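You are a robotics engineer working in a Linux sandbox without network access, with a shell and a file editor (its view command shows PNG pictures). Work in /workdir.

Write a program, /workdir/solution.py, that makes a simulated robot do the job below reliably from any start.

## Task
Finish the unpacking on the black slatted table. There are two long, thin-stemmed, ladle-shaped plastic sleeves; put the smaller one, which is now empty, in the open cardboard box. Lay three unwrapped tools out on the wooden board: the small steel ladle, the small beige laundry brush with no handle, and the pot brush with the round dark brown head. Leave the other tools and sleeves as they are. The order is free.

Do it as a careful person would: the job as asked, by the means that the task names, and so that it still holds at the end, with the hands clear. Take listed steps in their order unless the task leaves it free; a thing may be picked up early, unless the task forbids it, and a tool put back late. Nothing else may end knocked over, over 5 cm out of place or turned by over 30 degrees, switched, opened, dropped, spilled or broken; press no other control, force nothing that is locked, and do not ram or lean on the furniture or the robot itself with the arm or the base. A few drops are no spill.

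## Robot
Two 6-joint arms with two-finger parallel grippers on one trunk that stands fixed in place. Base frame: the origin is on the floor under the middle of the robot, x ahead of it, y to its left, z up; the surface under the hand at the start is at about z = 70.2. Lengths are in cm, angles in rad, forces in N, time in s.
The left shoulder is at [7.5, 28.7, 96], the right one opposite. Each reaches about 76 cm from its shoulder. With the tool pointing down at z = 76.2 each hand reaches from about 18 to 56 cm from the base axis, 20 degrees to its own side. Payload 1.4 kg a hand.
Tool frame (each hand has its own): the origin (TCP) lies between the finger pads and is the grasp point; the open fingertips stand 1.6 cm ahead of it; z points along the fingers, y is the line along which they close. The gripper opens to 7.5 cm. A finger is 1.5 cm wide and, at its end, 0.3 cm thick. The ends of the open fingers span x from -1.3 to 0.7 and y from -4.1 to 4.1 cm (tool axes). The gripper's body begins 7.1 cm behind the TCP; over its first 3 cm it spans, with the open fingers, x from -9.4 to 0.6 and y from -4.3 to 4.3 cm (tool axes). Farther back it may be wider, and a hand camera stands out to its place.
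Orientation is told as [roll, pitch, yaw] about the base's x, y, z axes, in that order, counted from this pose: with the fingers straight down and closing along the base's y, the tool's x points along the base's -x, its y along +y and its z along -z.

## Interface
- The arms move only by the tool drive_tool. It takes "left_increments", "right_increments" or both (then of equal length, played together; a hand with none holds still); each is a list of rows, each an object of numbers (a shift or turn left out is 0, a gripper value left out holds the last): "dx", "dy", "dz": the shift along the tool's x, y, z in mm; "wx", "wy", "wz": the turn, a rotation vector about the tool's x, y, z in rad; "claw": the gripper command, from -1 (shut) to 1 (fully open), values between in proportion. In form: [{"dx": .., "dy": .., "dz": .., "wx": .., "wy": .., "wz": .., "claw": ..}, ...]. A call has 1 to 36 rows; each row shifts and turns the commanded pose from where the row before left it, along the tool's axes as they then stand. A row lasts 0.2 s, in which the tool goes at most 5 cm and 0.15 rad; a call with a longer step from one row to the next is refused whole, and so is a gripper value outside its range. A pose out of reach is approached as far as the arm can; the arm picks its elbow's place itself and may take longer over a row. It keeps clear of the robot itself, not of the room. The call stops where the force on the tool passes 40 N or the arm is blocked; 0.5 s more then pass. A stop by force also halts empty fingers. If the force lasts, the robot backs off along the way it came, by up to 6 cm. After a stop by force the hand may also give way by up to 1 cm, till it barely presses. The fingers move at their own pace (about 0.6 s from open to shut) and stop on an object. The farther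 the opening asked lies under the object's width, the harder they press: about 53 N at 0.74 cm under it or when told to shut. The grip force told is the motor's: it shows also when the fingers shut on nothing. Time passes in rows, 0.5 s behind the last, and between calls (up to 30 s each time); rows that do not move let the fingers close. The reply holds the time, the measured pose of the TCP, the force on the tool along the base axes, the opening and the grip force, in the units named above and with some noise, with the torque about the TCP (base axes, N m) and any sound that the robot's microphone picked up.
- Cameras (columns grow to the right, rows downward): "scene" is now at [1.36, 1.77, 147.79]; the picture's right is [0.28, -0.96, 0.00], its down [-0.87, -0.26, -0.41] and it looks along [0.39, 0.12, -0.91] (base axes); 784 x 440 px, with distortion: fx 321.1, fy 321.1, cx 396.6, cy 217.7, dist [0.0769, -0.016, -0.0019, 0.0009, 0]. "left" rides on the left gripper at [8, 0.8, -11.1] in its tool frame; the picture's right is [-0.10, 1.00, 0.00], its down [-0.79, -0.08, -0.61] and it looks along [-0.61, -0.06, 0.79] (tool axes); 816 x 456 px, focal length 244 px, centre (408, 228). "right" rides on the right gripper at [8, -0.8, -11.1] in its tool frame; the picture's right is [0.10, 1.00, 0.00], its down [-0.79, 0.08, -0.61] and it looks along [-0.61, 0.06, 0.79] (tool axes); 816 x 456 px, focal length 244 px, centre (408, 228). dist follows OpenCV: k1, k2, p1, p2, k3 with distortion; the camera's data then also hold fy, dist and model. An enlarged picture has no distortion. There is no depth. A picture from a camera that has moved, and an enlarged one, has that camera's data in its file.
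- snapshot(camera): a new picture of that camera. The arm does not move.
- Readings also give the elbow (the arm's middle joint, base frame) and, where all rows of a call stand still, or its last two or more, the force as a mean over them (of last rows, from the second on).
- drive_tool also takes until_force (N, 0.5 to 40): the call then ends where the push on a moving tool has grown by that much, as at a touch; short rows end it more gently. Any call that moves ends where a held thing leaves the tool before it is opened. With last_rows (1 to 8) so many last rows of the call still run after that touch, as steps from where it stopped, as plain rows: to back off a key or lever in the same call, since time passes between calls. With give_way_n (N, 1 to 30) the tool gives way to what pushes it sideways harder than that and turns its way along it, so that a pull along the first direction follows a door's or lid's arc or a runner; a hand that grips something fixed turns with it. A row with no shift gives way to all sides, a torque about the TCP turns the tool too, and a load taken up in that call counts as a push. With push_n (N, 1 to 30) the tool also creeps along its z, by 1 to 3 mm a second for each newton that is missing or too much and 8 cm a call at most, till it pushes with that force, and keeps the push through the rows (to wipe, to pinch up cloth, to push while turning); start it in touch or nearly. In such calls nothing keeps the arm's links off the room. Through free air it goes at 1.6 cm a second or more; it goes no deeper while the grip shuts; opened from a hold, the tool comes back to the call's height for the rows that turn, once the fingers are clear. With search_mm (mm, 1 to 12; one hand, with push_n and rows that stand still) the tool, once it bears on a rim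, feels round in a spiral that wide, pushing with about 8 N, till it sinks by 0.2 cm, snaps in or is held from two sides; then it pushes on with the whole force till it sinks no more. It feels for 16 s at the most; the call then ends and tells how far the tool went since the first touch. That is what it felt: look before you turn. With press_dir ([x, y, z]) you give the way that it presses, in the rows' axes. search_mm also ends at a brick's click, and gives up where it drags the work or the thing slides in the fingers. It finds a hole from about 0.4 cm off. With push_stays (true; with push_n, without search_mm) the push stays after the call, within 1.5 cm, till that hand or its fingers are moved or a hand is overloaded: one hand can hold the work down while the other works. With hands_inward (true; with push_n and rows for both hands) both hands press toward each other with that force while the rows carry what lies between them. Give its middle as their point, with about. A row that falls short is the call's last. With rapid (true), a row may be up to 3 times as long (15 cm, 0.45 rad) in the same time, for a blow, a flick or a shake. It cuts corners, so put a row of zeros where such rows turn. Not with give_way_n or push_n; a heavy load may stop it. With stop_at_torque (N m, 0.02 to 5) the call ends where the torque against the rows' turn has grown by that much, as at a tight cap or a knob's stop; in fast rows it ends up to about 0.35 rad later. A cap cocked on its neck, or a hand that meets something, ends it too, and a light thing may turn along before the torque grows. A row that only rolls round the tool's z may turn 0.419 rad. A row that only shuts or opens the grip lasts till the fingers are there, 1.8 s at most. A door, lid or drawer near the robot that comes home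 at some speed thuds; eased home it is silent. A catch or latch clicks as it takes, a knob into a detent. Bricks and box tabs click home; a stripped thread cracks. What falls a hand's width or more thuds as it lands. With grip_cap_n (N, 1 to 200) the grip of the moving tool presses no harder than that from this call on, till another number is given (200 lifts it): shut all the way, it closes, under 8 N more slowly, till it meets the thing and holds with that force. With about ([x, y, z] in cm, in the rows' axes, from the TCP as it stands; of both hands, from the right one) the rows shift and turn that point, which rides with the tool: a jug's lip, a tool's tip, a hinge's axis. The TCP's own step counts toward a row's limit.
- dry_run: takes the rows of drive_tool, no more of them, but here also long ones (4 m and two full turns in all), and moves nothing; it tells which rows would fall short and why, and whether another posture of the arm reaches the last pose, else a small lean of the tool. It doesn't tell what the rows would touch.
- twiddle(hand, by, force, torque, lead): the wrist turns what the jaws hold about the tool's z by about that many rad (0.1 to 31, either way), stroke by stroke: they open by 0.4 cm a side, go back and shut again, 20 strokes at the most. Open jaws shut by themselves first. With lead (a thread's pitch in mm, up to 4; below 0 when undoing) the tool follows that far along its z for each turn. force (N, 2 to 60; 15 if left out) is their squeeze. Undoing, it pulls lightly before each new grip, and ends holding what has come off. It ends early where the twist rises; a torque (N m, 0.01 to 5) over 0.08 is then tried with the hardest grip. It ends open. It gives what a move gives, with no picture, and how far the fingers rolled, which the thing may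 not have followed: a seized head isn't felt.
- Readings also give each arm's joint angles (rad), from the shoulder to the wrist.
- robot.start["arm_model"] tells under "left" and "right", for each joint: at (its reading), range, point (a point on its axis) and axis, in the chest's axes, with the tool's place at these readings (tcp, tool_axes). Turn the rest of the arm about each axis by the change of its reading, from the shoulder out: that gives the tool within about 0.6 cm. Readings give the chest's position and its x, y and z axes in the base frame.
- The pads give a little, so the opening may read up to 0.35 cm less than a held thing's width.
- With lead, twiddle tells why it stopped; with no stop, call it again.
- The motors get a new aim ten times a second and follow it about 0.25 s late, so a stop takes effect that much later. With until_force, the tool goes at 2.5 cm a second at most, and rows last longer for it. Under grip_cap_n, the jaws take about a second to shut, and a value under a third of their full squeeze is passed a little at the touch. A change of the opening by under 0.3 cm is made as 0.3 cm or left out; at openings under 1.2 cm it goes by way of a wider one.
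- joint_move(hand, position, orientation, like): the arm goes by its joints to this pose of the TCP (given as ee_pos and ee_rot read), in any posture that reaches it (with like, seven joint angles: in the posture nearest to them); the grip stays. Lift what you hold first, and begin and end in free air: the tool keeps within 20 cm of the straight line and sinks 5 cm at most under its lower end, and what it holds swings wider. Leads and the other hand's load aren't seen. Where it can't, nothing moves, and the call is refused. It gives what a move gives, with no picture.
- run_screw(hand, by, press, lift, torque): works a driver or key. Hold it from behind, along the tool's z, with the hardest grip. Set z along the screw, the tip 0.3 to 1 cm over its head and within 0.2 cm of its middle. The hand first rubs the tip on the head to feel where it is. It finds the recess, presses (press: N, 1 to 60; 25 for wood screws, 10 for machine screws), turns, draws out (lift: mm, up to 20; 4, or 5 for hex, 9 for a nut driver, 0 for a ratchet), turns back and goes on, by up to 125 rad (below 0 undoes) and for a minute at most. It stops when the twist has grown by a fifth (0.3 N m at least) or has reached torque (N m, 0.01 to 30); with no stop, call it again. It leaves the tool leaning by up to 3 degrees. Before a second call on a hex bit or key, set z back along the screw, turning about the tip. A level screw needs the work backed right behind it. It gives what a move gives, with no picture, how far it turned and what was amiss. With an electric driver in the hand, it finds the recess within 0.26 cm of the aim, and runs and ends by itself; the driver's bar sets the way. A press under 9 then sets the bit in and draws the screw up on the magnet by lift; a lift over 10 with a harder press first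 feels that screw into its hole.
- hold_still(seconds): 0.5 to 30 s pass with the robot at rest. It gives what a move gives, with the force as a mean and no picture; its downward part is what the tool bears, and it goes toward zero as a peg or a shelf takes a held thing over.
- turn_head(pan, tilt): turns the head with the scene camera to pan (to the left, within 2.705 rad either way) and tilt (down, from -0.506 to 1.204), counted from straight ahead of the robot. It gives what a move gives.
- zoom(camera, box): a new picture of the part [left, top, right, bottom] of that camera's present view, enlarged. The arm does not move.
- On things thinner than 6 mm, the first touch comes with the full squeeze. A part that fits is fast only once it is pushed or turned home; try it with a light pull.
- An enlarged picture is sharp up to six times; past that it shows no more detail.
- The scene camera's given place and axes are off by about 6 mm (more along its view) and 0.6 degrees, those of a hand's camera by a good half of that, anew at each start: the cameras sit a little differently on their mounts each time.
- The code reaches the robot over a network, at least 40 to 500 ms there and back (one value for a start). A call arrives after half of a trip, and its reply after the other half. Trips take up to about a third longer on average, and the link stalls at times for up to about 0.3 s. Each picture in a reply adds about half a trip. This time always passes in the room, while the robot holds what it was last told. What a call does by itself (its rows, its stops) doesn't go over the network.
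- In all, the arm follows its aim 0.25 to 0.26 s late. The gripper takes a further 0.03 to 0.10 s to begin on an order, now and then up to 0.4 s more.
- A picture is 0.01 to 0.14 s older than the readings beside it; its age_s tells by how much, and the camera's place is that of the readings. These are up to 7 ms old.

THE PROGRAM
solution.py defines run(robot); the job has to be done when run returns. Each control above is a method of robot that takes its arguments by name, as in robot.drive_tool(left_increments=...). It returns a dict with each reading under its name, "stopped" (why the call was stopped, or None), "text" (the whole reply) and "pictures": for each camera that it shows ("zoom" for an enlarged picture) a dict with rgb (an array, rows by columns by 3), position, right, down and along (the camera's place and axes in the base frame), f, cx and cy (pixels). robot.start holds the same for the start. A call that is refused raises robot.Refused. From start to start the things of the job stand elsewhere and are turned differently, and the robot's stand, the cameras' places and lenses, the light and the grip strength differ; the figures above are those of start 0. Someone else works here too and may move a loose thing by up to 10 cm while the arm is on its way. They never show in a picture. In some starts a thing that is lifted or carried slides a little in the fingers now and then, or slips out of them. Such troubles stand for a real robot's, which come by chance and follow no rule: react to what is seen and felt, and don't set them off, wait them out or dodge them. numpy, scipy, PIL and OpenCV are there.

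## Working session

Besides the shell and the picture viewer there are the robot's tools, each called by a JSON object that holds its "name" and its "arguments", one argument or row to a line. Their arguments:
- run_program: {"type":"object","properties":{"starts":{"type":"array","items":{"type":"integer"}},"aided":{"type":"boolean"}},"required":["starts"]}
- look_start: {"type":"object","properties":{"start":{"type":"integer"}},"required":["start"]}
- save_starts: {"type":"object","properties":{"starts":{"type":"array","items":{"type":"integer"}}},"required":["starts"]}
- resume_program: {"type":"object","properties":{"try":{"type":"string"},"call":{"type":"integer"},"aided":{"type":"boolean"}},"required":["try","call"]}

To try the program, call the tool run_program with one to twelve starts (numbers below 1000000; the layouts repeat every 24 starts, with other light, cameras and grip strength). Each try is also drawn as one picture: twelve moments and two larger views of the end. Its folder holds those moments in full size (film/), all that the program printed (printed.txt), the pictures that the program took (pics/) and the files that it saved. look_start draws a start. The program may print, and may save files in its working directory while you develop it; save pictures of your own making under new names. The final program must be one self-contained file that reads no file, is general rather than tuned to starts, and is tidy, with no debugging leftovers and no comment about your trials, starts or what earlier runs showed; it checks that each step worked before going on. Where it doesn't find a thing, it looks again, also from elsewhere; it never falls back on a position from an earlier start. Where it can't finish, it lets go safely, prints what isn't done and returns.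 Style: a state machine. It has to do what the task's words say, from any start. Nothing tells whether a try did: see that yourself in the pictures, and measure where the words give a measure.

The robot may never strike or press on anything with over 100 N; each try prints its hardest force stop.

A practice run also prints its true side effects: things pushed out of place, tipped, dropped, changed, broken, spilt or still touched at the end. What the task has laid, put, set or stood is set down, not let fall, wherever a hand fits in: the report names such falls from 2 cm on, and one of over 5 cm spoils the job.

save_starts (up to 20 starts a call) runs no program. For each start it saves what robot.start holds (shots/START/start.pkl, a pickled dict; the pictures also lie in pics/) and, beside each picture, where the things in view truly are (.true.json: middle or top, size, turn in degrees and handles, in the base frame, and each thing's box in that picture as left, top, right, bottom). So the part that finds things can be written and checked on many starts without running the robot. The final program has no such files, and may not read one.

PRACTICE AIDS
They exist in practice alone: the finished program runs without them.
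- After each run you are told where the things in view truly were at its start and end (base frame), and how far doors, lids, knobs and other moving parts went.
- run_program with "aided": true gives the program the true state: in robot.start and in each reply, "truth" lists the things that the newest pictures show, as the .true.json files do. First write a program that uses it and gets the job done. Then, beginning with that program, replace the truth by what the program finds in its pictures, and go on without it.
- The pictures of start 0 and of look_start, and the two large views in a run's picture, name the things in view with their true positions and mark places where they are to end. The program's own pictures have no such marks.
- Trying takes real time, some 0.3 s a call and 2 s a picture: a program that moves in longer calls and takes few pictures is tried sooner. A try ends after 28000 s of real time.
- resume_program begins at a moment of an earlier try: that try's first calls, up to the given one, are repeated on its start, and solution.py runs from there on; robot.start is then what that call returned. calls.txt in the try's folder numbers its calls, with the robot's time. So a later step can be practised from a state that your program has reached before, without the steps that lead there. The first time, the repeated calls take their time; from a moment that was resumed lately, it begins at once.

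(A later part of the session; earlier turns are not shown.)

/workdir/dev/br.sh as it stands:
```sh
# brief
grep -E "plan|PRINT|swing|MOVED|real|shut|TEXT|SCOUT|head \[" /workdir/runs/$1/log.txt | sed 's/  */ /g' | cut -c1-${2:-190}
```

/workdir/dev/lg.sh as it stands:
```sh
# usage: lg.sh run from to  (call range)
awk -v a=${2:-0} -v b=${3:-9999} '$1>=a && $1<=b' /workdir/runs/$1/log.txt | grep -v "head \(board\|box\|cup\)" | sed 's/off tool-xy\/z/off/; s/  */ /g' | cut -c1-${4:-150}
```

{"name": "run_program", "arguments": {
  "starts": [3,9,11,12,13,14,15,17],
  "aided": true
}}

```text
start 3: the program ran to its end; ended at 416 s after 229 calls; force stops 0; side effects: none; picture: runs/034_start3/film.png
truly, at the start (base frame, cm): sauce ladle sleeve middle [54.9, -8.5, 70.9]; dispatch carton middle [31.6, 15.2, 76.7], turned -78.0 degrees; sauce ladle middle [23.5, -15.7, 70.6], turned -8.0 degrees; wooden board middle [35.0, -33.0, 71.3], turned 0.0 degrees; laundry brush middle [66.5, -25.4, 71.4], turned -26.0 degrees; coir pot brush middle [72.7, 22.1, 74.6], turned 16.0 degrees; paper cup middle [50.5, -45.0, 75.8], turned -90.0 degrees
truly, at the end (base frame, cm): sauce ladle sleeve middle [30.9, 18.7, 71.7]; dispatch carton middle [31.6, 15.2, 76.7], turned -78.0 degrees; sauce ladle middle [35.3, -27.4, 73.0], turned -6.0 degrees; wooden board middle [35.0, -33.0, 71.3], turned 0.0 degrees; laundry brush middle [27.9, -33.2, 73.6], turned -73.0 degrees; coir pot brush middle [38.2, -37.2, 74.0], turned 14.0 degrees; paper cup middle [50.5, -45.0, 75.8], turned -90.0 degrees
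Interrupted in carry: stopped in row 11 (right hand): the held thing left the tool; the commanded pose is now the measured one
Interrupted in align: the hand does not see the laundry brush
Interrupted in align: the hand does not see the laundry brush
Done: the sleeve is in the box, the tools on the board.

start 9: the program ran to its end; ended at 368 s after 182 calls; force stops 0; side effects: none; picture: runs/034_start9/film.png
truly, at the start (base frame, cm): sauce ladle sleeve middle [54.9, 1.5, 70.9]; dispatch carton middle [28.2, 16.5, 76.7], turned -95.0 degrees; sauce ladle middle [35.5, -8.4, 70.8], turned 171.0 degrees; wooden board middle [35.0, -23.0, 71.3], turned 0.0 degrees; laundry brush middle [56.4, -15.2, 71.4], turned 170.0 degrees; coir pot brush middle [72.7, 32.1, 74.6], turned 16.0 degrees; paper cup middle [50.5, -35.0, 75.8], turned -90.0 degrees
truly, at the end (base frame, cm): sauce ladle sleeve middle [30.0, 16.9, 71.8]; dispatch carton middle [28.2, 16.5, 76.7], turned -95.0 degrees; sauce ladle middle [34.9, -18.7, 73.0], turned -172.0 degrees; wooden board middle [35.0, -23.0, 71.3], turned 0.0 degrees; laundry brush middle [33.8, -23.5, 73.6], turned 171.0 degrees; coir pot brush middle [38.7, -27.7, 74.0], turned 15.0 degrees
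Done: the sleeve is in the box, the tools on the board.

start 11: the program ran to its end; ended at 266 s after 120 calls; force stops 0; side effects: none; picture: runs/034_start11/film.png
truly, at the start (base frame, cm): sauce ladle sleeve middle [59.9, -3.5, 70.9]; dispatch carton middle [32.2, 18.0, 76.7], turned 80.0 degrees; sauce ladle middle [28.8, -11.6, 70.6], turned -13.0 degrees; wooden board middle [40.0, -28.0, 71.3], turned 0.0 degrees; laundry brush middle [63.9, -19.6, 71.4], turned 174.0 degrees; paper cup middle [55.5, -40.0, 75.8], turned -90.0 degrees
truly, at the end (base frame, cm): sauce ladle sleeve middle [31.4, 20.6, 71.8]; dispatch carton middle [32.2, 18.0, 76.7], turned 80.0 degrees; sauce ladle middle [40.9, -22.5, 73.0], turned -6.0 degrees; wooden board middle [40.0, -28.0, 71.3], turned 0.0 degrees; laundry brush middle [33.6, -28.1, 73.6], turned -156.0 degrees; coir pot brush middle [77.7, 27.1, 74.6], turned 16.0 degrees
Not done: pot brush.

start 12: the program ran to its end; ended at 371 s after 173 calls; force stops 0; side effects: none; picture: runs/034_start12/film.png
truly, at the start (base frame, cm): sauce ladle sleeve middle [54.9, -8.5, 70.9]; dispatch carton middle [26.9, 15.4, 76.7], turned -90.0 degrees; sauce ladle middle [31.5, -12.8, 70.8], turned -174.0 degrees; wooden board middle [35.0, -33.0, 71.3], turned 0.0 degrees; laundry brush middle [64.7, -28.0, 71.4], turned 41.0 degrees; coir pot brush middle [72.7, 22.1, 74.6], turned 16.0 degrees; paper cup middle [50.5, -45.0, 75.8], turned -90.0 degrees; flat brush sleeve middle [62.8, -15.0, 71.0]; oil dish middle [63.5, -46.5, 72.5], turned -90.0 degrees; red-handled pot brush middle [70.6, 20.1, 71.6], turned 21.0 degrees; nylon pot brush middle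 [69.8, 14.8, 73.9], turned 4.0 degrees; skimmer middle [74.2, 12.2, 71.3], turned 15.0 degrees; sisal pot brush middle [70.8, 13.4, 71.9], turned 9.0 degrees; laundry brush sleeve middle [72.3, -8.9, 71.8]; burnt milk pan middle [57.0, -70.0, 75.1], turned -80.0 degrees
truly, at the end (base frame, cm): sauce ladle sleeve middle [28.1, 16.2, 71.8]; dispatch carton middle [26.9, 15.4, 76.7], turned -90.0 degrees; sauce ladle middle [34.4, -38.1, 73.0], turned 174.0 degrees; wooden board middle [35.0, -33.0, 71.3], turned 0.0 degrees; laundry brush middle [33.2, -32.7, 73.6], turned -27.0 degrees; coir pot brush middle [38.8, -28.4, 74.0], turned -15.0 degrees
Done: the sleeve is in the box, the tools on the board.

start 13: the program ran to its end; ended at 492 s after 266 calls; force stops 0; side effects: none; picture: runs/034_start13/film.png
truly, at the start (base frame, cm): sauce ladle sleeve middle [54.9, -3.5, 70.9]; dispatch carton middle [34.4, 15.0, 76.7], turned -6.0 degrees; sauce ladle middle [23.3, -9.3, 70.6], turned 9.0 degrees; wooden board middle [35.0, -28.0, 71.3], turned 0.0 degrees; laundry brush middle [65.5, -20.0, 71.4], turned 68.0 degrees; coir pot brush middle [72.7, 27.1, 74.6], turned 16.0 degrees; paper cup middle [50.5, -40.0, 75.8], turned -90.0 degrees
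truly, at the end (base frame, cm): sauce ladle sleeve middle [36.0, 14.4, 71.7]; dispatch carton middle [34.2, 16.4, 76.7], turned -4.0 degrees; sauce ladle middle [37.0, -23.2, 73.0], turned -7.0 degrees; wooden board middle [35.0, -28.0, 71.3], turned 0.0 degrees; laundry brush middle [28.1, -27.9, 73.6], turned -16.0 degrees; coir pot brush middle [36.4, -32.1, 74.0], turned 15.0 degrees; paper cup middle [50.5, -40.0, 75.8], turned -90.0 degrees
Interrupted in carry: stopped in row 6 (right hand): the held thing left the tool; the commanded pose is now the measured one
Interrupted in carry: stopped in row 6 (right hand): the held thing left the tool; the commanded pose is now the measured one
Interrupted in align: the hand does not see the laundry brush
Interrupted in carry: the laundry brush is no longer in the hand
Done: the sleeve is in the box, the tools on the board.

start 14: the program ran to its end; ended at 444 s after 207 calls; force stops 0; side effects: none; picture: runs/034_start14/film.png
truly, at the start (base frame, cm): sauce ladle sleeve middle [54.9, 1.5, 70.9]; dispatch carton middle [33.1, 18.9, 76.7], turned -2.0 degrees; sauce ladle middle [28.1, -4.6, 70.8], turned 149.0 degrees; wooden board middle [35.0, -23.0, 71.3], turned 0.0 degrees; laundry brush middle [62.5, -21.0, 71.4], turned -68.0 degrees; coir pot brush middle [72.7, 32.1, 74.6], turned 16.0 degrees; paper cup middle [50.5, -35.0, 75.8], turned -90.0 degrees; oil dish middle [63.5, -36.5, 72.5], turned -90.0 degrees; burnt milk pan middle [57.0, -60.0, 75.1], turned -80.0 degrees
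truly, at the end (base frame, cm): sauce ladle sleeve middle [34.6, 20.6, 71.7]; dispatch carton middle [33.1, 18.9, 76.7], turned -2.0 degrees; sauce ladle middle [34.8, -18.3, 73.0], turned -174.0 degrees; wooden board middle [35.0, -23.0, 71.3], turned 0.0 degrees; laundry brush middle [34.0, -23.7, 73.6], turned -11.0 degrees; coir pot brush middle [39.2, -27.8, 74.0], turned 15.0 degrees
Done: the sleeve is in the box, the tools on the board.

start 15: the program ran to its end; ended at 340 s after 139 calls; force stops 0; side effects: none; picture: runs/034_start15/film.png
truly, at the start (base frame, cm): sauce ladle sleeve middle [54.9, -8.5, 70.9]; dispatch carton middle [29.7, 11.8, 76.7], turned -90.0 degrees; sauce ladle middle [23.5, -14.1, 70.6], turned -26.0 degrees; wooden board middle [35.0, -33.0, 71.3], turned 0.0 degrees; laundry brush middle [64.0, -34.0, 71.4], turned 79.0 degrees; coir pot brush middle [72.7, 22.1, 74.6], turned 16.0 degrees; paper cup middle [50.5, -45.0, 75.8], turned -90.0 degrees
truly, at the end (base frame, cm): sauce ladle sleeve middle [30.6, 10.6, 71.7]; dispatch carton middle [29.7, 11.8, 76.7], turned -90.0 degrees; sauce ladle middle [36.7, -28.0, 73.0], turned -4.0 degrees; wooden board middle [35.0, -33.0, 71.3], turned 0.0 degrees; laundry brush middle [73.1, -35.9, 71.4], turned 82.0 degrees; coir pot brush middle [37.6, -34.0, 74.0], turned -21.0 degrees; paper cup middle [50.5, -45.0, 75.8], turned -90.0 degrees
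Not done: laundry brush.

start 17: the program ran to its end; ended at 341 s after 186 calls; force stops 0; side effects: none; picture: runs/034_start17/film.png
truly, at the start (base frame, cm): sauce ladle sleeve middle [54.9, -8.5, 70.9]; dispatch carton middle [29.7, 11.8, 76.7], turned -90.0 degrees; sauce ladle middle [31.1, -17.0, 70.8], turned -21.0 degrees; wooden board middle [35.0, -33.0, 71.3], turned 0.0 degrees; laundry brush middle [59.4, -27.6, 71.4], turned -21.0 degrees; coir pot brush middle [72.7, 22.1, 74.6], turned 16.0 degrees; paper cup middle [50.5, -45.0, 75.8], turned -90.0 degrees
truly, at the end (base frame, cm): sauce ladle sleeve middle [30.1, 12.3, 71.7]; dispatch carton middle [29.0, 12.2, 76.7], turned -91.0 degrees; sauce ladle middle [36.0, -28.1, 73.0], turned -6.0 degrees; wooden board middle [35.0, -33.0, 71.3], turned 0.0 degrees; laundry brush middle [26.8, -34.1, 73.6], turned -73.0 degrees; coir pot brush middle [38.5, -34.7, 74.0], turned -30.0 degrees; paper cup middle [50.5, -45.0, 75.8], turned -90.0 degrees
Done: the sleeve is in the box, the tools on the board.
```

```bash
cd /workdir/dev; for s in 11 15; do echo == $s; sh br.sh 034_start$s; done; grep -n "find" ../runs/034_start11/log.txt | grep "pot brush" | head; tail -30 ../runs/034_start15/log.txt | cut -c1-170
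```

```text
== 11
 16 36.3 head [0.1 -0.0 0.7] [-0.04 0.27 -0.24] left[0.03 0.06 -0.08][-2.7 -3.0 0.8]0.12 right[-0.11 0.05 0.03][-2.2 -3.6 1.2]-0.46 boarderr [0.1 0.2 -0.1] boxerr [0.4 0.7 -0.4]
 21 36.3 plan laundry brush right merit 0.88 place 0.0 head 180 lean 35 -> [33.7 -27.7 -156.1 72.4] cpu 0.3
 36 87.7 shut 6.11
 53 117.0 plan ladle right merit 0.99 place 2.2 head 0 lean 10 -> [40.5 -22.7 -6.8 72.4] cpu 0.3
 66 140.5 shut 1.63
 84 166.7 plan sleeve right merit 0.34 place -2.0 head 0 lean 35 -> [33.0 20.2 65.3 70.8] cpu 0.2
 95 192.1 shut 0.18
112 228.8 plan pot brush left merit 0.54 place -4.8 head 0 lean 54 -> [40.0 -11.0 0.0 70.2] cpu 3.4
120 266.3 PRINT Not done: pot brush.
120 266.3 real 658 s
== 15
 16 34.3 head [0.1 -0.4 -1.0] [0.97 0.30 -0.39] left[0.10 0.08 -0.41][-2.0 1.6 -2.4]-0.43 right[-0.24 0.01 -0.03][1.4 -0.3 -0.4]-0.28 boarderr [0.3 -0.1 -0.2] boxerr [1.0 -0.2 -0.1]
 21 34.3 plan laundry brush drag right merit 0.88 place 0.0 head -76 lean 35 -> [58.0 -29.0 74.2 70.2] cpu 0.9
 29 80.0 plan ladle right merit 0.88 place 2.2 head 0 lean -20 -> [35.8 -28.0 -7.1 72.4] cpu 10.1
 40 107.7 shut 1.62
 54 131.3 plan sleeve right merit 0.56 place -2.0 head 0 lean 20 -> [30.7 11.8 104.2 70.8] cpu 10.1
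 68 169.3 shut 0.18
 85 208.5 plan pot brush left merit 1.47 place -3.5 head 0 lean 46 -> [38.0 -17.0 0.0 70.2] cpu 10.3
 98 245.3 shut 1.84
101 260.0 swing#38 [0.0 -3.5] true tilt 4
113 281.4 plan pot brush right merit 0.99 place -3.5 head 0 lean 10 -> [36.2 -33.8 -23.7 72.4] cpu 10.2
125 315.6 shut 1.87
127 323.2 swing#48 [0.0 -3.5] true tilt 2
139 338.8 PRINT Not done: laundry brush.
139 338.8 real 876 s
16: 21  36.3   find#11 head pot brush [0.69] [79.2 27.9 15.0 73.1] err [1.1 0.7 -1.0]
44: 53 117.0   find#22 head pot brush [0.69] [79.2 27.9 15.0 73.1] err [1.1 0.7 -1.0]
70: 84 166.7   find#33 head pot brush [0.68] [79.2 27.9 15.0 73.1] err [1.1 0.7 -1.0]
97:112 228.8   find#44 head pot brush [0.68] [79.2 27.9 15.0 73.1] err [1.1 0.7 -1.0]
103:116 244.8   find#45 hand pot brush [0.63] [76.8 27.6 17.0 73.1] err [-1.4 0.4 1.0]
106:119 249.8   find#46 hand pot brush [0.33, 0.45] [75.1 30.2 -70.2 73.1] err [-3.0 3.0 -86.2]
115 301.9 ALIGN
116 302.8     settle [36.6 -15.2 78.0] off tool-xy/z [-0.19 0.01 -0.15] rot [0.0 0.2 -0.1] lag [0.1 0.2 0.3]
117 302.8   find#46 hand pot brush [0.68] [39.7 -14.6 -7.0 70.2] err [0.2 0.7 -2.0]
117 302.8   fit [38.4 -14.6 -7.0 71.1 1.4] err [-1.1 0.7 -2.0]
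119 306.2     settle [34.8 -14.2 76.2] off tool-xy/z [-0.06 -0.02 0.01] rot [0.3 -0.1 0.2] lag [0.2 0.2 0.5]
120 306.2   find#47 hand pot brush [0.64] [39.5 -14.7 -7.0 70.2] err [-0.0 0.6 -2.0]
120 306.2   fit [38.1 -14.6 -7.0 71.0 0.8] err [-1.4 0.7 -2.0]
121 308.0     settle [34.6 -14.1 76.1] off tool-xy/z [0.10 0.03 -0.03] rot [0.4 0.1 0.0] lag [0.3 0.2 0.5]
121 308.0 GRASP
124 313.6     settle [34.6 -14.1 72.7] off tool-xy/z [0.03 0.02 0.00] rot [-0.2 -0.2 -0.1] lag [0.4 0.3 0.5]
125 315.6     shut 1.87
125 315.6 CARRY
127 323.2   swing#48 [0.0 -3.5] true tilt 2
128 323.2   moved#49 board stays 0.75 [0.76]  err [0.3 -0.1 -0.2]
128 323.2 SET_DOWN
129 329.5     settle [33.0 -32.4 77.0] off tool-xy/z [-0.04 0.11 -0.06] rot [0.0 0.0 -0.1] lag [0.0 0.3 0.2]
130 330.9     settle [33.0 -32.4 74.7] off tool-xy/z [0.19 0.09 0.21] rot [-0.0 -0.1 0.0] lag [0.2 0.3 0.4]
131 330.9   moved#50 board stays 0.71 [0.7]  err [0.3 -0.1 -0.2]
133 334.9 SURVEY
139 338.8   find#51 head board [0.83] [35.5 -33.1 -0.2 70.2] err [0.5 -0.1 -0.2]
139 338.8   find#52 head box [0.86] [30.7 11.8 89.9 70.2] err [1.0 -0.0 -0.1]
139 338.8   find#53 head cup [0.58, 0.59] [50.7 -45.2 0.0 70.2] err [0.2 -0.2 -1.7]
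139 338.8   find#54 head sleeve [] [30.7 11.8 89.9 70.8] err [1.0 1.1 78.1]
139 338.8   find#55 head ladle [0.53] [37.0 -28.0 -4.1 72.4] err [0.3 -0.0 -0.1]
139 338.8   find#56 head laundry brush [0.87] [73.9 -36.2 79.6 70.2] err [0.8 -0.3 -2.4]
139 338.8   find#57 head pot brush [0.67] [38.2 -34.2 -19.7 72.4] err [0.6 -0.2 1.3]
139 338.8 CHOOSE
139 338.8 FINISH
139 338.8 PRINT Not done: laundry brush.
139 338.8 real 876 s
```

View /workdir/runs/034_start11/film.png

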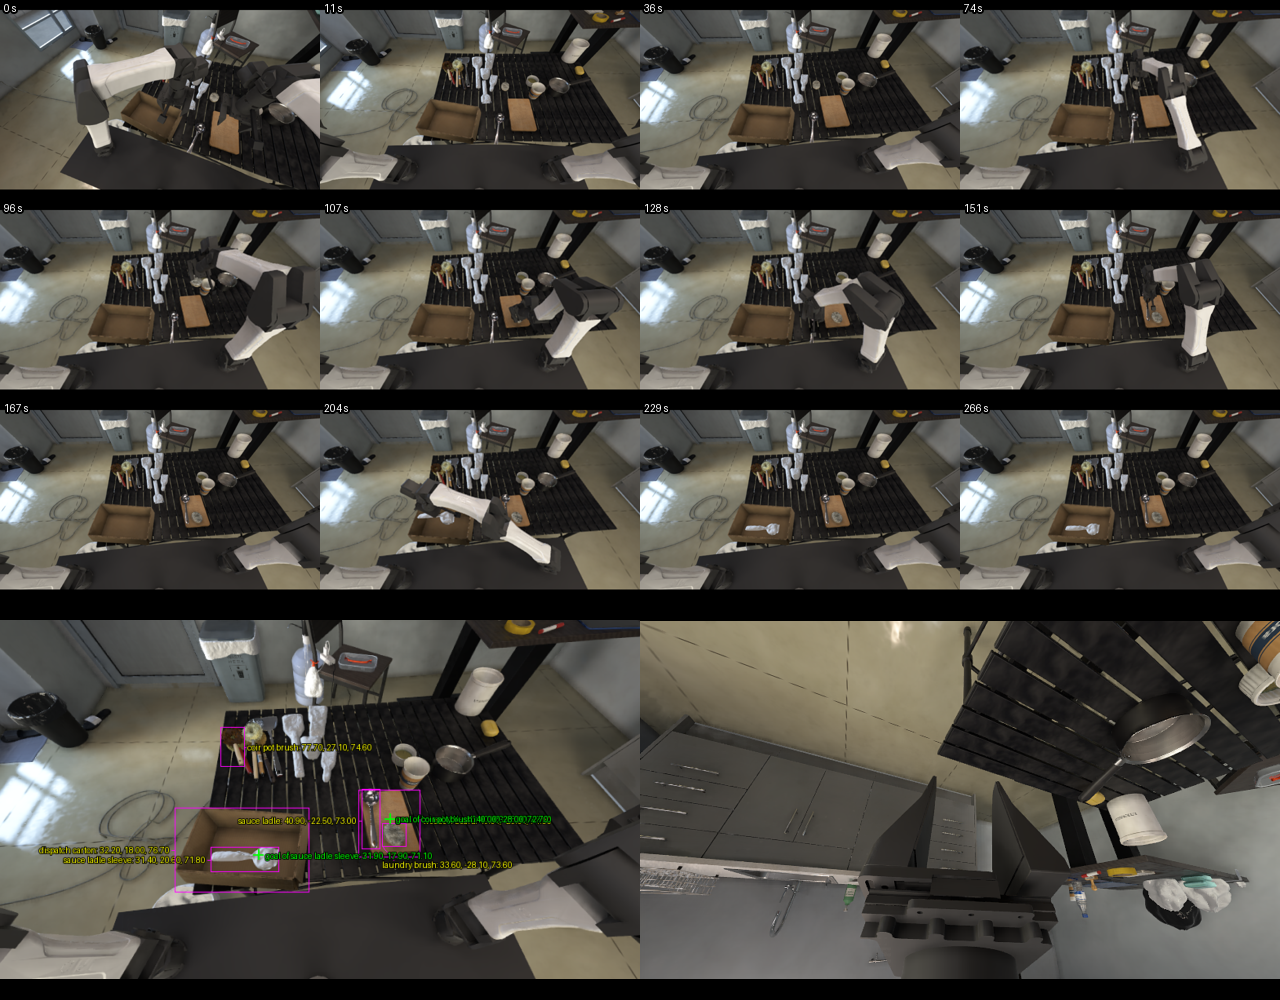

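```bash
cd /workdir/dev; sh lg.sh 034_start11 112 130; cat fv.py; python3 fv.py 034_start11 45 46; sh lg.sh 034_start15 17 32
```

```text
112 228.8 find#41 head sleeve [] [32.7 18.7 79.6 70.8] err [1.3 -2.4 -2.6]
112 228.8 find#42 head ladle [0.57] [40.7 -22.1 -6.8 72.4] err [-0.2 0.4 -0.8]
112 228.8 find#43 head laundry brush [0.89] [33.8 -27.9 -156.1 72.4] err [0.2 0.2 -0.1]
112 228.8 find#44 head pot brush [0.68] [79.2 27.9 15.0 73.1] err [1.1 0.7 -1.0]
112 228.8 CHOOSE
112 228.8 plan pot brush left merit 0.54 place -4.8 head 0 lean 54 -> [40.0 -11.0 0.0 70.2] cpu 3.4
112 228.8 APPROACH
114 243.6 ALIGN
115 244.8 settle [74.3 26.6 79.4] off [-0.69 0.15 -2.26] rot [-0.3 1.7 0.6] lag [-0.3 -0.0 -1.5]
116 244.8 find#45 hand pot brush [0.63] [76.8 27.6 17.0 73.1] err [-1.4 0.4 1.0]
116 244.8 fit [77.6 27.9 16.7 73.0 15.6] err [-0.5 0.6 0.7]
118 249.8 settle [72.7 26.4 76.9] off [-0.04 0.12 0.04] rot [0.3 -0.2 0.3] lag [-0.3 0.1 -1.1]
119 249.8 find#46 hand pot brush [0.33, 0.45] [75.1 30.2 -70.2 73.1] err [-3.0 3.0 -86.2]
119 249.8 fit [74.6 29.8 -61.3 72.8 20.7] err [-3.5 2.6 -77.3]
119 249.8 CHOOSE
119 249.8 FINISH
120 266.3 PRINT Not done: pot brush.
120 266.3 real 658 s
import sys,pickle,glob,cv2,numpy as np
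from util import sheet
from m import *
N={'board':'wooden board','box':'dispatch carton','sleeve':'sauce ladle sleeve','ladle':'sauce ladle','laundry brush':'laundry brush','pot brush':'coir pot brush','cup':'paper cup'}
def recs(run):
    P,I=pickle.load(open(glob.glob('/workdir/runs/%s*/finds.pkl'%run)[0],'rb'))
    def pic(p):
        if 'rgb' not in p: p['rgb']=cv2.imdecode(I[p['id']][0],1); p['clear']=cv2.imdecode(I[p['id']][1],0)
        return p
    return P,pic
def draw(p,name,pose,im=None,col=(0,255,0),s=1):
    im=cv2.resize(p['rgb'],None,fx=s,fy=s,interpolation=cv2.INTER_CUBIC) if im is None else im
    for _,pts in MODELS[name].parts:
        q=(project(p,Pose(*pose).outward(pts))+.5)*s-.5; q=q[(abs(q)<5000).all(1)]
        if len(q)>2: cv2.polylines(im,[cv2.convexHull(np.round(q).astype(np.int32))],True,col,1)
    return im
if __name__=='__main__':
    ims=[]
    for a in sys.argv[1:]:
        if '_' in a: P,pic=recs(a); continue
        r=P[int(a)]; pose=r['found'] or r['last']; name=r['name']
        if r['pics'][0]['position'][2]<135:
            p=pic(r['pics'][0]); im=np.uint8(255*(p['rgb']/255)**.7)
            if r['last']: draw(p,name,r['last'],im,(255,0,0))
            if r['found']: draw(p,name,r['found'],im)
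            cs,_=cv2.findContours(255-p['clear'],0,2); cv2.drawContours(im,cs,-1,(0,200,255),1); im=im[:400,158:658].copy()
        else:
            ps=[pic(p) for p in r['pics']]; c=Pose(*pose); h=20 if name in('box','board') else 15
            v=Map(ps,c.at[:2]-[h*1.25,h],c.at[:2]+[h*1.25,h],c.z+1.5,h/200); im=np.uint8(255*(np.clip(v.rgb,0,255)/255)**.7)
            for ps_,col in((r['last'],(255,0,0)),(r['found'],(0,255,0))):
                if ps_:
                    for _,pts in MODELS[name].parts: cv2.polylines(im,[cv2.convexHull(np.round(v.cells(Pose(*ps_).outward(pts))).astype(np.int32))],True,col,1)
        cv2.putText(im,a,(2,16),0,.6,(255,255,0)); ims.append(im)
    sheet(ims,'a',min(3,len(ims)))
 21 34.3 find#8 head sleeve [0.73] [55.6 -8.5 4.0 70.2] err [0.5 -0.0 0.5]
 21 34.3 find#9 head ladle [0.64] [23.3 -13.9 -26.1 70.2] err [-0.2 0.2 -0.1]
 21 34.3 find#10 head laundry brush [0.87] [64.6 -34.3 74.2 70.2] err [0.6 -0.3 -4.8]
 21 34.3 find#11 head pot brush [0.69] [74.4 22.3 15.0 73.1] err [1.2 0.0 -1.0]
 21 34.3 CHOOSE
 21 34.3 plan laundry brush drag right merit 0.88 place 0.0 head -76 lean 35 -> [58.0 -29.0 74.2 70.2] cpu 0.9
 21 34.3 APPROACH
 23 72.5 ALIGN
 24 73.8 settle [64.6 -34.3 80.3] off [-0.00 0.10 -0.16] rot [0.0 0.1 -0.0] lag [-0.1 -0.3 0.4]
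 25 73.8 find#12 hand laundry brush [0.29, 0.86] [68.3 -34.8 80.2 70.2] err [-0.6 0.3 1.2]
 25 73.8 fit [67.9 -34.8 75.8 70.5 0.1] err [-1.0 0.3 -3.2]
 28 80.0 settle [67.9 -34.8 78.0] off [0.09 0.14 0.03] rot [0.0 0.1 -0.1] lag [-0.0 0.3 0.2]
 29 80.0 find#13 hand laundry brush [0.16, 0.74] [74.9 -36.5 77.2 70.2] err [1.8 -0.6 -4.8]
 29 80.0 fit [73.9 -36.5 76.6 70.8 0.3] err [0.8 -0.6 -5.4]
 29 80.0 CHOOSE
 29 80.0 plan ladle right merit 0.88 place 2.2 head 0 lean -20 -> [35.8 -28.0 -7.1 72.4] cpu 10.1
 29 80.0 APPROACH
 31 97.1 ALIGN
 32 98.0 settle [25.3 -14.9 78.3] off [-0.08 -0.10 -0.09] rot [0.3 -0.0 -0.1] lag [0.2 0.0 0.2]
```

View /workdir/pics/a.png

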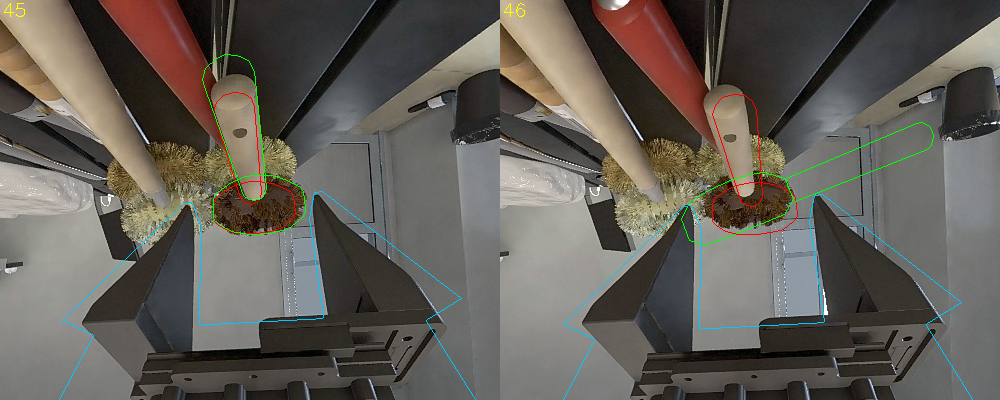

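```bash
cd /workdir/dev; sh lg.sh 034_start13 20 160 | grep -v "head \(sleeve\|ladle\|pot\)" | cut -c1-130 | head -150
```

```text
 21 35.1 find#10 head laundry brush [0.87] [66.1 -20.0 66.2 70.2] err [0.6 0.0 -1.8]
 21 35.1 CHOOSE
 21 35.1 plan laundry brush right merit 0.40 place 0.0 head -11 lean 46 -> [28.6 -28.5 78.2 72.4] cpu 0.4
 21 35.1 APPROACH
 23 72.9 ALIGN
 24 73.9 settle [66.1 -20.0 78.4] off [-0.14 0.09 -0.46] rot [-0.1 0.4 0.2] lag [0.2 -0.2 0.5]
 25 73.9 find#12 hand laundry brush [0.62] [67.0 -18.2 30.2 70.2] err [1.5 1.8 -37.8]
 25 73.9 fit [66.3 -18.9 66.1 70.9 -1.0] err [0.8 1.1 -1.9]
 26 75.6 settle [66.3 -18.9 76.5] off [-0.03 0.10 0.11] rot [-0.5 -0.0 -0.2] lag [0.1 -0.2 0.6]
 27 75.6 find#13 hand laundry brush [0.58, 0.58] [67.0 -18.0 24.1 70.2] err [1.5 2.0 -43.9]
 27 75.6 fit [66.2 -18.8 65.9 70.9 -0.9] err [0.7 1.2 -2.1]
 27 75.6 settle [66.3 -18.8 76.5] off [-0.10 -0.02 0.10] rot [-0.7 -0.0 -0.4] lag [0.1 -0.2 0.6]
 27 75.6 GRASP
 31 81.0 settle [66.3 -18.8 73.1] off [0.03 0.01 -0.08] rot [-0.2 0.0 0.2] lag [0.3 -0.1 0.6]
 32 83.0 shut 5.82
 32 83.0 CARRY
 33 86.0 PRINT Interrupted in carry: stopped in row 6 (right hand): the held thing left the tool; the commanded pose is now the me
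 33 86.0 RECOVER
 34 87.2 shut 0.0
 36 90.5 SURVEY
 42 97.2 find#19 head laundry brush [0.87] [65.5 -20.1 65.9 70.2] err [0.7 0.0 -1.1]
 42 97.2 CHOOSE
 42 97.2 plan laundry brush right merit 0.40 place 0.0 head -11 lean 46 -> [28.6 -28.5 78.2 72.4] cpu 0.3
 42 97.2 APPROACH
 44 108.1 ALIGN
 45 109.1 settle [65.5 -20.1 78.4] off [-0.07 -0.07 -0.22] rot [0.5 -0.0 -0.2] lag [0.3 -0.3 0.8]
 46 109.1 find#21 hand laundry brush [0.62] [66.3 -18.3 26.9 70.2] err [1.5 1.8 -40.1]
 46 109.1 fit [65.7 -19.0 64.4 71.0 -0.4] err [0.9 1.1 -2.6]
 49 112.6 settle [65.7 -19.0 76.6] off [-0.05 0.11 -0.33] rot [-0.2 0.2 0.4] lag [0.1 -0.2 0.1]
 50 112.6 find#22 hand laundry brush [0.55, 0.55] [66.5 -18.2 20.1 70.2] err [1.7 1.9 -46.9]
 50 112.6 fit [65.6 -18.9 64.0 71.0 -0.9] err [0.8 1.2 -3.0]
 53 116.4 settle [65.7 -18.9 76.6] off [0.13 -0.08 0.05] rot [0.2 -0.3 -0.3] lag [-0.2 -0.2 -1.0]
 53 116.4 GRASP
 59 122.9 settle [65.7 -18.9 73.2] off [-0.10 0.22 -0.70] rot [-0.2 0.2 0.0] lag [-0.1 -0.1 -0.9]
 60 124.7 shut 6.19
 60 124.7 CARRY
 61 127.0 PRINT Interrupted in carry: stopped in row 6 (right hand): the held thing left the tool; the commanded pose is now the m
 61 127.0 RECOVER
 62 128.3 shut 0.0
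 64 131.3 SURVEY
 70 138.0 find#28 head laundry brush [0.86] [66.0 -19.7 58.0 70.2] err [0.6 0.0 1.0]
 70 138.0 CHOOSE
 70 138.0 plan laundry brush right merit 0.65 place 0.0 head 0 lean 50 -> [27.8 -24.8 71.2 72.4] cpu 0.3
 70 138.0 APPROACH
 72 149.3 ALIGN
 73 150.3 settle [66.0 -19.7 78.4] off [-0.01 -0.07 -0.08] rot [0.2 0.0 -0.2] lag [0.4 -0.4 1.0]
 74 150.3 find#30 hand laundry brush [0.61] [67.0 -17.2 16.0 70.2] err [1.6 2.5 -41.0]
 74 150.3 fit [66.3 -18.5 53.2 70.9 -0.1] err [0.9 1.2 -3.8]
 77 154.7 settle [66.3 -18.5 76.5] off [-0.04 0.03 -0.13] rot [-0.2 0.3 0.3] lag [-0.4 -0.3 -1.1]
 78 154.7 find#31 hand laundry brush [0.48, 0.49] None 
 78 154.7 PRINT Interrupted in align: the hand does not see the laundry brush
 78 154.7 RECOVER
 80 158.6 SURVEY
 86 165.5 find#37 head laundry brush [0.86] [66.0 -19.7 56.2 70.2] err [0.6 -0.0 -0.8]
 86 165.5 CHOOSE
 86 165.5 plan laundry brush right merit 0.69 place 0.0 head 0 lean 46 -> [27.8 -24.8 71.2 72.4] cpu 0.3
 86 165.5 APPROACH
 88 176.5 ALIGN
 89 177.5 settle [66.0 -19.7 78.4] off [0.05 -0.08 -0.08] rot [0.1 -0.3 -0.3] lag [0.4 -0.4 0.9]
 90 177.5 find#39 hand laundry brush [0.64] [66.9 -17.7 23.2 70.2] err [1.5 2.0 -33.8]
 90 177.5 fit [66.3 -18.5 52.2 70.9 -0.3] err [0.9 1.2 -4.8]
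 92 180.3 settle [66.3 -18.5 76.5] off [0.01 0.00 -0.13] rot [0.2 -0.1 0.2] lag [0.0 -0.2 0.2]
 93 180.3 find#40 hand laundry brush [0.53, 0.54] [67.3 -17.3 11.1 70.2] err [1.9 2.4 -45.9]
 93 180.3 fit [66.3 -18.4 50.9 70.9 -0.2] err [0.9 1.3 -6.1]
 96 184.2 settle [66.3 -18.4 76.5] off [-0.01 0.10 -0.13] rot [0.0 0.5 0.2] lag [-0.6 -0.3 -1.3]
 96 184.2 GRASP
100 188.7 settle [66.3 -18.4 73.1] off [-0.02 0.13 -0.12] rot [-0.3 0.2 0.1] lag [0.1 -0.1 0.7]
101 190.7 shut 5.68
101 190.7 CARRY
103 201.4 PRINT Interrupted in carry: the laundry brush is no longer in the hand
103 201.4 RECOVER
104 202.6 shut 5.56
106 205.9 SURVEY
112 212.7 find#46 head laundry brush [0.04, 0.86] [28.1 -26.4 71.2 72.4] err [0.8 -0.3 -5.8]
112 212.7 CHOOSE
112 212.7 plan laundry brush right merit 0.96 place 0.0 head 0 lean 0 -> [29.0 -28.4 -17.4 72.4] cpu 0.3
112 212.7 APPROACH
114 224.1 ALIGN
115 224.9 settle [28.1 -26.4 80.6] off [0.03 0.02 0.04] rot [-0.0 0.0 -0.4] lag [0.2 -0.1 0.4]
116 224.9 find#48 hand laundry brush [0.87] [27.7 -25.4 71.2 72.4] err [0.4 0.7 -5.8]
116 224.9 fit [27.7 -25.1 72.7 72.2 -3.4] err [0.4 1.0 -4.3]
117 227.1 settle [27.8 -25.0 77.8] off [-0.05 -0.01 -0.08] rot [-0.0 0.0 -0.2] lag [0.2 -0.1 0.3]
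118 227.1 find#49 hand laundry brush [0.83] [27.6 -25.1 69.7 72.4] err [0.3 1.0 -7.3]
118 227.1 fit [27.6 -24.9 73.7 72.1 -3.9] err [0.3 1.2 -3.3]
119 228.3 settle [27.6 -24.8 77.7] off [-0.00 0.05 -0.03] rot [-0.3 0.1 0.0] lag [0.1 -0.1 0.3]
119 228.3 GRASP
121 231.0 settle [27.6 -24.8 74.3] off [0.09 -0.12 0.06] rot [0.3 -0.1 -0.1] lag [0.2 -0.1 0.3]
122 232.8 shut 6.17
122 232.8 CARRY
125 243.5 moved#50 board stays 0.73 [0.73] err [0.7 -0.1 0.5]
125 243.5 SET_DOWN
126 246.0 settle [29.1 -28.5 76.4] off [0.16 0.02 -0.00] rot [-0.1 -0.1 -0.3] lag [0.3 -0.1 0.3]
127 247.4 settle [29.1 -28.5 74.1] off [0.01 0.03 0.26] rot [0.1 -0.1 0.6] lag [0.4 -0.0 0.6]
128 247.4 moved#51 board stays 0.67 [0.69] err [0.7 -0.1 0.5]
130 251.6 SURVEY
136 255.8 find#57 head laundry brush [0.86] [29.0 -28.2 -11.4 72.4] err [0.9 -0.3 4.6]
136 255.8 CHOOSE
136 255.8 plan ladle right merit 0.84 place 2.2 head 0 lean -20 -> [36.0 -23.1 -6.2 72.4] cpu 0.3
136 255.8 APPROACH
138 265.9 ALIGN
139 266.8 settle [25.4 -9.2 78.3] off [-0.08 0.02 0.04] rot [0.2 -0.0 0.0] lag [0.3 -0.1 0.5]
140 266.8 find#59 hand ladle [0.49] [22.7 -8.8 9.0 70.2] err [-0.6 0.5 0.0]
141 268.9 settle [24.8 -8.5 75.7] off [0.07 -0.07 -0.05] rot [0.3 -0.1 0.1] lag [0.4 -0.2 0.4]
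142 268.9 find#60 hand ladle [0.56] [22.6 -8.7 9.0 70.2] err [-0.7 0.6 0.0]
143 270.1 settle [24.7 -8.4 75.7] off [-0.01 0.02 -0.11] rot [-0.2 0.2 -0.2] lag [0.3 -0.1 0.3]
143 270.1 GRASP
146 274.3 settle [24.7 -8.4 72.3] off [-0.00 0.03 -0.05] rot [-0.0 0.2 0.1] lag [0.0 -0.2 0.3]
147 276.8 shut 1.65
147 276.8 CARRY
150 287.5 moved#61 board stays 0.72 [0.74] err [0.7 -0.1 0.5]
150 287.5 SET_DOWN
151 290.0 settle [38.2 -23.3 76.4] off [0.02 -0.10 -0.11] rot [0.1 0.1 0.1] lag [0.3 -0.0 0.4]
155 293.8 settle [38.2 -23.3 74.1] off [0.03 -0.06 0.34] rot [-0.1 0.1 0.0] lag [0.2 -0.2 2.0]
157 294.9 moved#62 board stays 0.67 [0.67] err [0.7 -0.1 0.5]
159 299.0 SURVEY
```

```bash
cd /workdir/dev; python3 fv.py 034_start13 12 13 22 31 39 40; sh lg.sh 034_start3 20 110 | grep -v "head \(sleeve\|ladle\|pot\)" | grep -v "settle\|ALIGN\|APPROACH\|CHOOSE\|SURVEY" | cut -c1-130 | head -60
```

```text
 21 32.6 find#10 head laundry brush [0.9] [66.8 -25.0 148.4 70.2] err [0.3 0.4 -5.6]
 21 32.6 plan laundry brush right merit 0.61 place 0.0 head 180 lean 41 -> [27.3 -32.7 104.5 72.4] cpu 0.4
 25 70.3 find#12 hand laundry brush [0.64] [66.3 -25.5 163.4 70.2] err [-0.2 -0.1 9.4]
 25 70.3 fit [66.3 -25.6 153.2 69.9 2.5] err [-0.2 -0.2 -0.8]
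 29 74.4 find#13 hand laundry brush [0.63] [66.4 -25.8 171.2 70.2] err [-0.1 -0.4 17.2]
 29 74.4 fit [66.4 -26.0 153.8 70.0 2.2] err [-0.1 -0.6 -0.2]
 30 75.6 GRASP
 37 83.4 shut 6.26
 37 83.4 CARRY
 38 87.4 PRINT Interrupted in carry: stopped in row 11 (right hand): the held thing left the tool; the commanded pose is now the m
 38 87.4 RECOVER
 39 88.6 shut 0.0
 47 97.4 find#19 head laundry brush [0.86] [66.1 -24.0 144.8 70.2] err [0.4 0.3 2.8]
 47 97.4 plan laundry brush right merit 0.61 place 0.0 head 180 lean 41 -> [27.3 -32.7 104.5 72.4] cpu 0.3
 51 108.8 find#21 hand laundry brush [0.57, 0.66] [65.4 -24.6 134.4 70.2] err [-0.3 -0.3 -7.6]
 51 108.8 fit [65.5 -24.4 142.4 69.9 2.8] err [-0.2 -0.1 0.4]
 54 111.9 find#22 hand laundry brush [0.5, 0.51] None 
 54 111.9 PRINT Interrupted in align: the hand does not see the laundry brush
 54 111.9 RECOVER
 62 121.7 find#28 head laundry brush [0.86] [66.1 -24.0 142.4 70.2] err [0.4 0.3 0.4]
 62 121.7 plan laundry brush right merit 0.59 place 0.0 head 180 lean 41 -> [27.3 -32.7 104.5 72.4] cpu 0.3
 66 133.2 find#30 hand laundry brush [0.66] [65.4 -24.5 139.4 70.2] err [-0.3 -0.2 -2.6]
 66 133.2 fit [65.5 -24.5 143.0 69.9 2.7] err [-0.2 -0.2 1.0]
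 70 136.6 find#31 hand laundry brush [0.49, 0.5] None 
 70 136.6 PRINT Interrupted in align: the hand does not see the laundry brush
 70 136.6 RECOVER
 78 146.5 find#37 head laundry brush [0.86] [66.2 -24.0 143.0 70.2] err [0.5 0.3 1.0]
 78 146.5 plan laundry brush right merit 0.60 place 0.0 head 180 lean 41 -> [27.3 -32.7 104.5 72.4] cpu 0.3
 82 157.9 find#39 hand laundry brush [0.66] [65.5 -24.6 134.0 70.2] err [-0.2 -0.3 -8.0]
 82 157.9 fit [65.5 -24.5 143.1 69.9 2.8] err [-0.2 -0.2 1.1]
 86 161.2 find#40 hand laundry brush [0.49, 0.51] [65.7 -24.8 147.3 70.2] err [-0.0 -0.5 5.3]
 86 161.2 fit [65.6 -24.8 140.4 69.8 2.1] err [-0.1 -0.5 -1.6]
 89 165.2 GRASP
 92 169.3 shut 6.14
 92 169.3 CARRY
 95 179.5 moved#41 board stays 0.41 [0.41] err [0.0 0.3 0.2]
 95 179.5 SET_DOWN
100 184.9 moved#42 board stays 0.13 [0.13] err [0.0 0.3 0.2]
108 193.0 find#48 head laundry brush [0.89] [28.0 -33.1 101.5 72.4] err [0.1 0.1 -5.5]
108 193.0 plan ladle right merit 0.88 place 2.2 head 0 lean -20 -> [35.5 -27.5 -6.1 72.4] cpu 0.3
```

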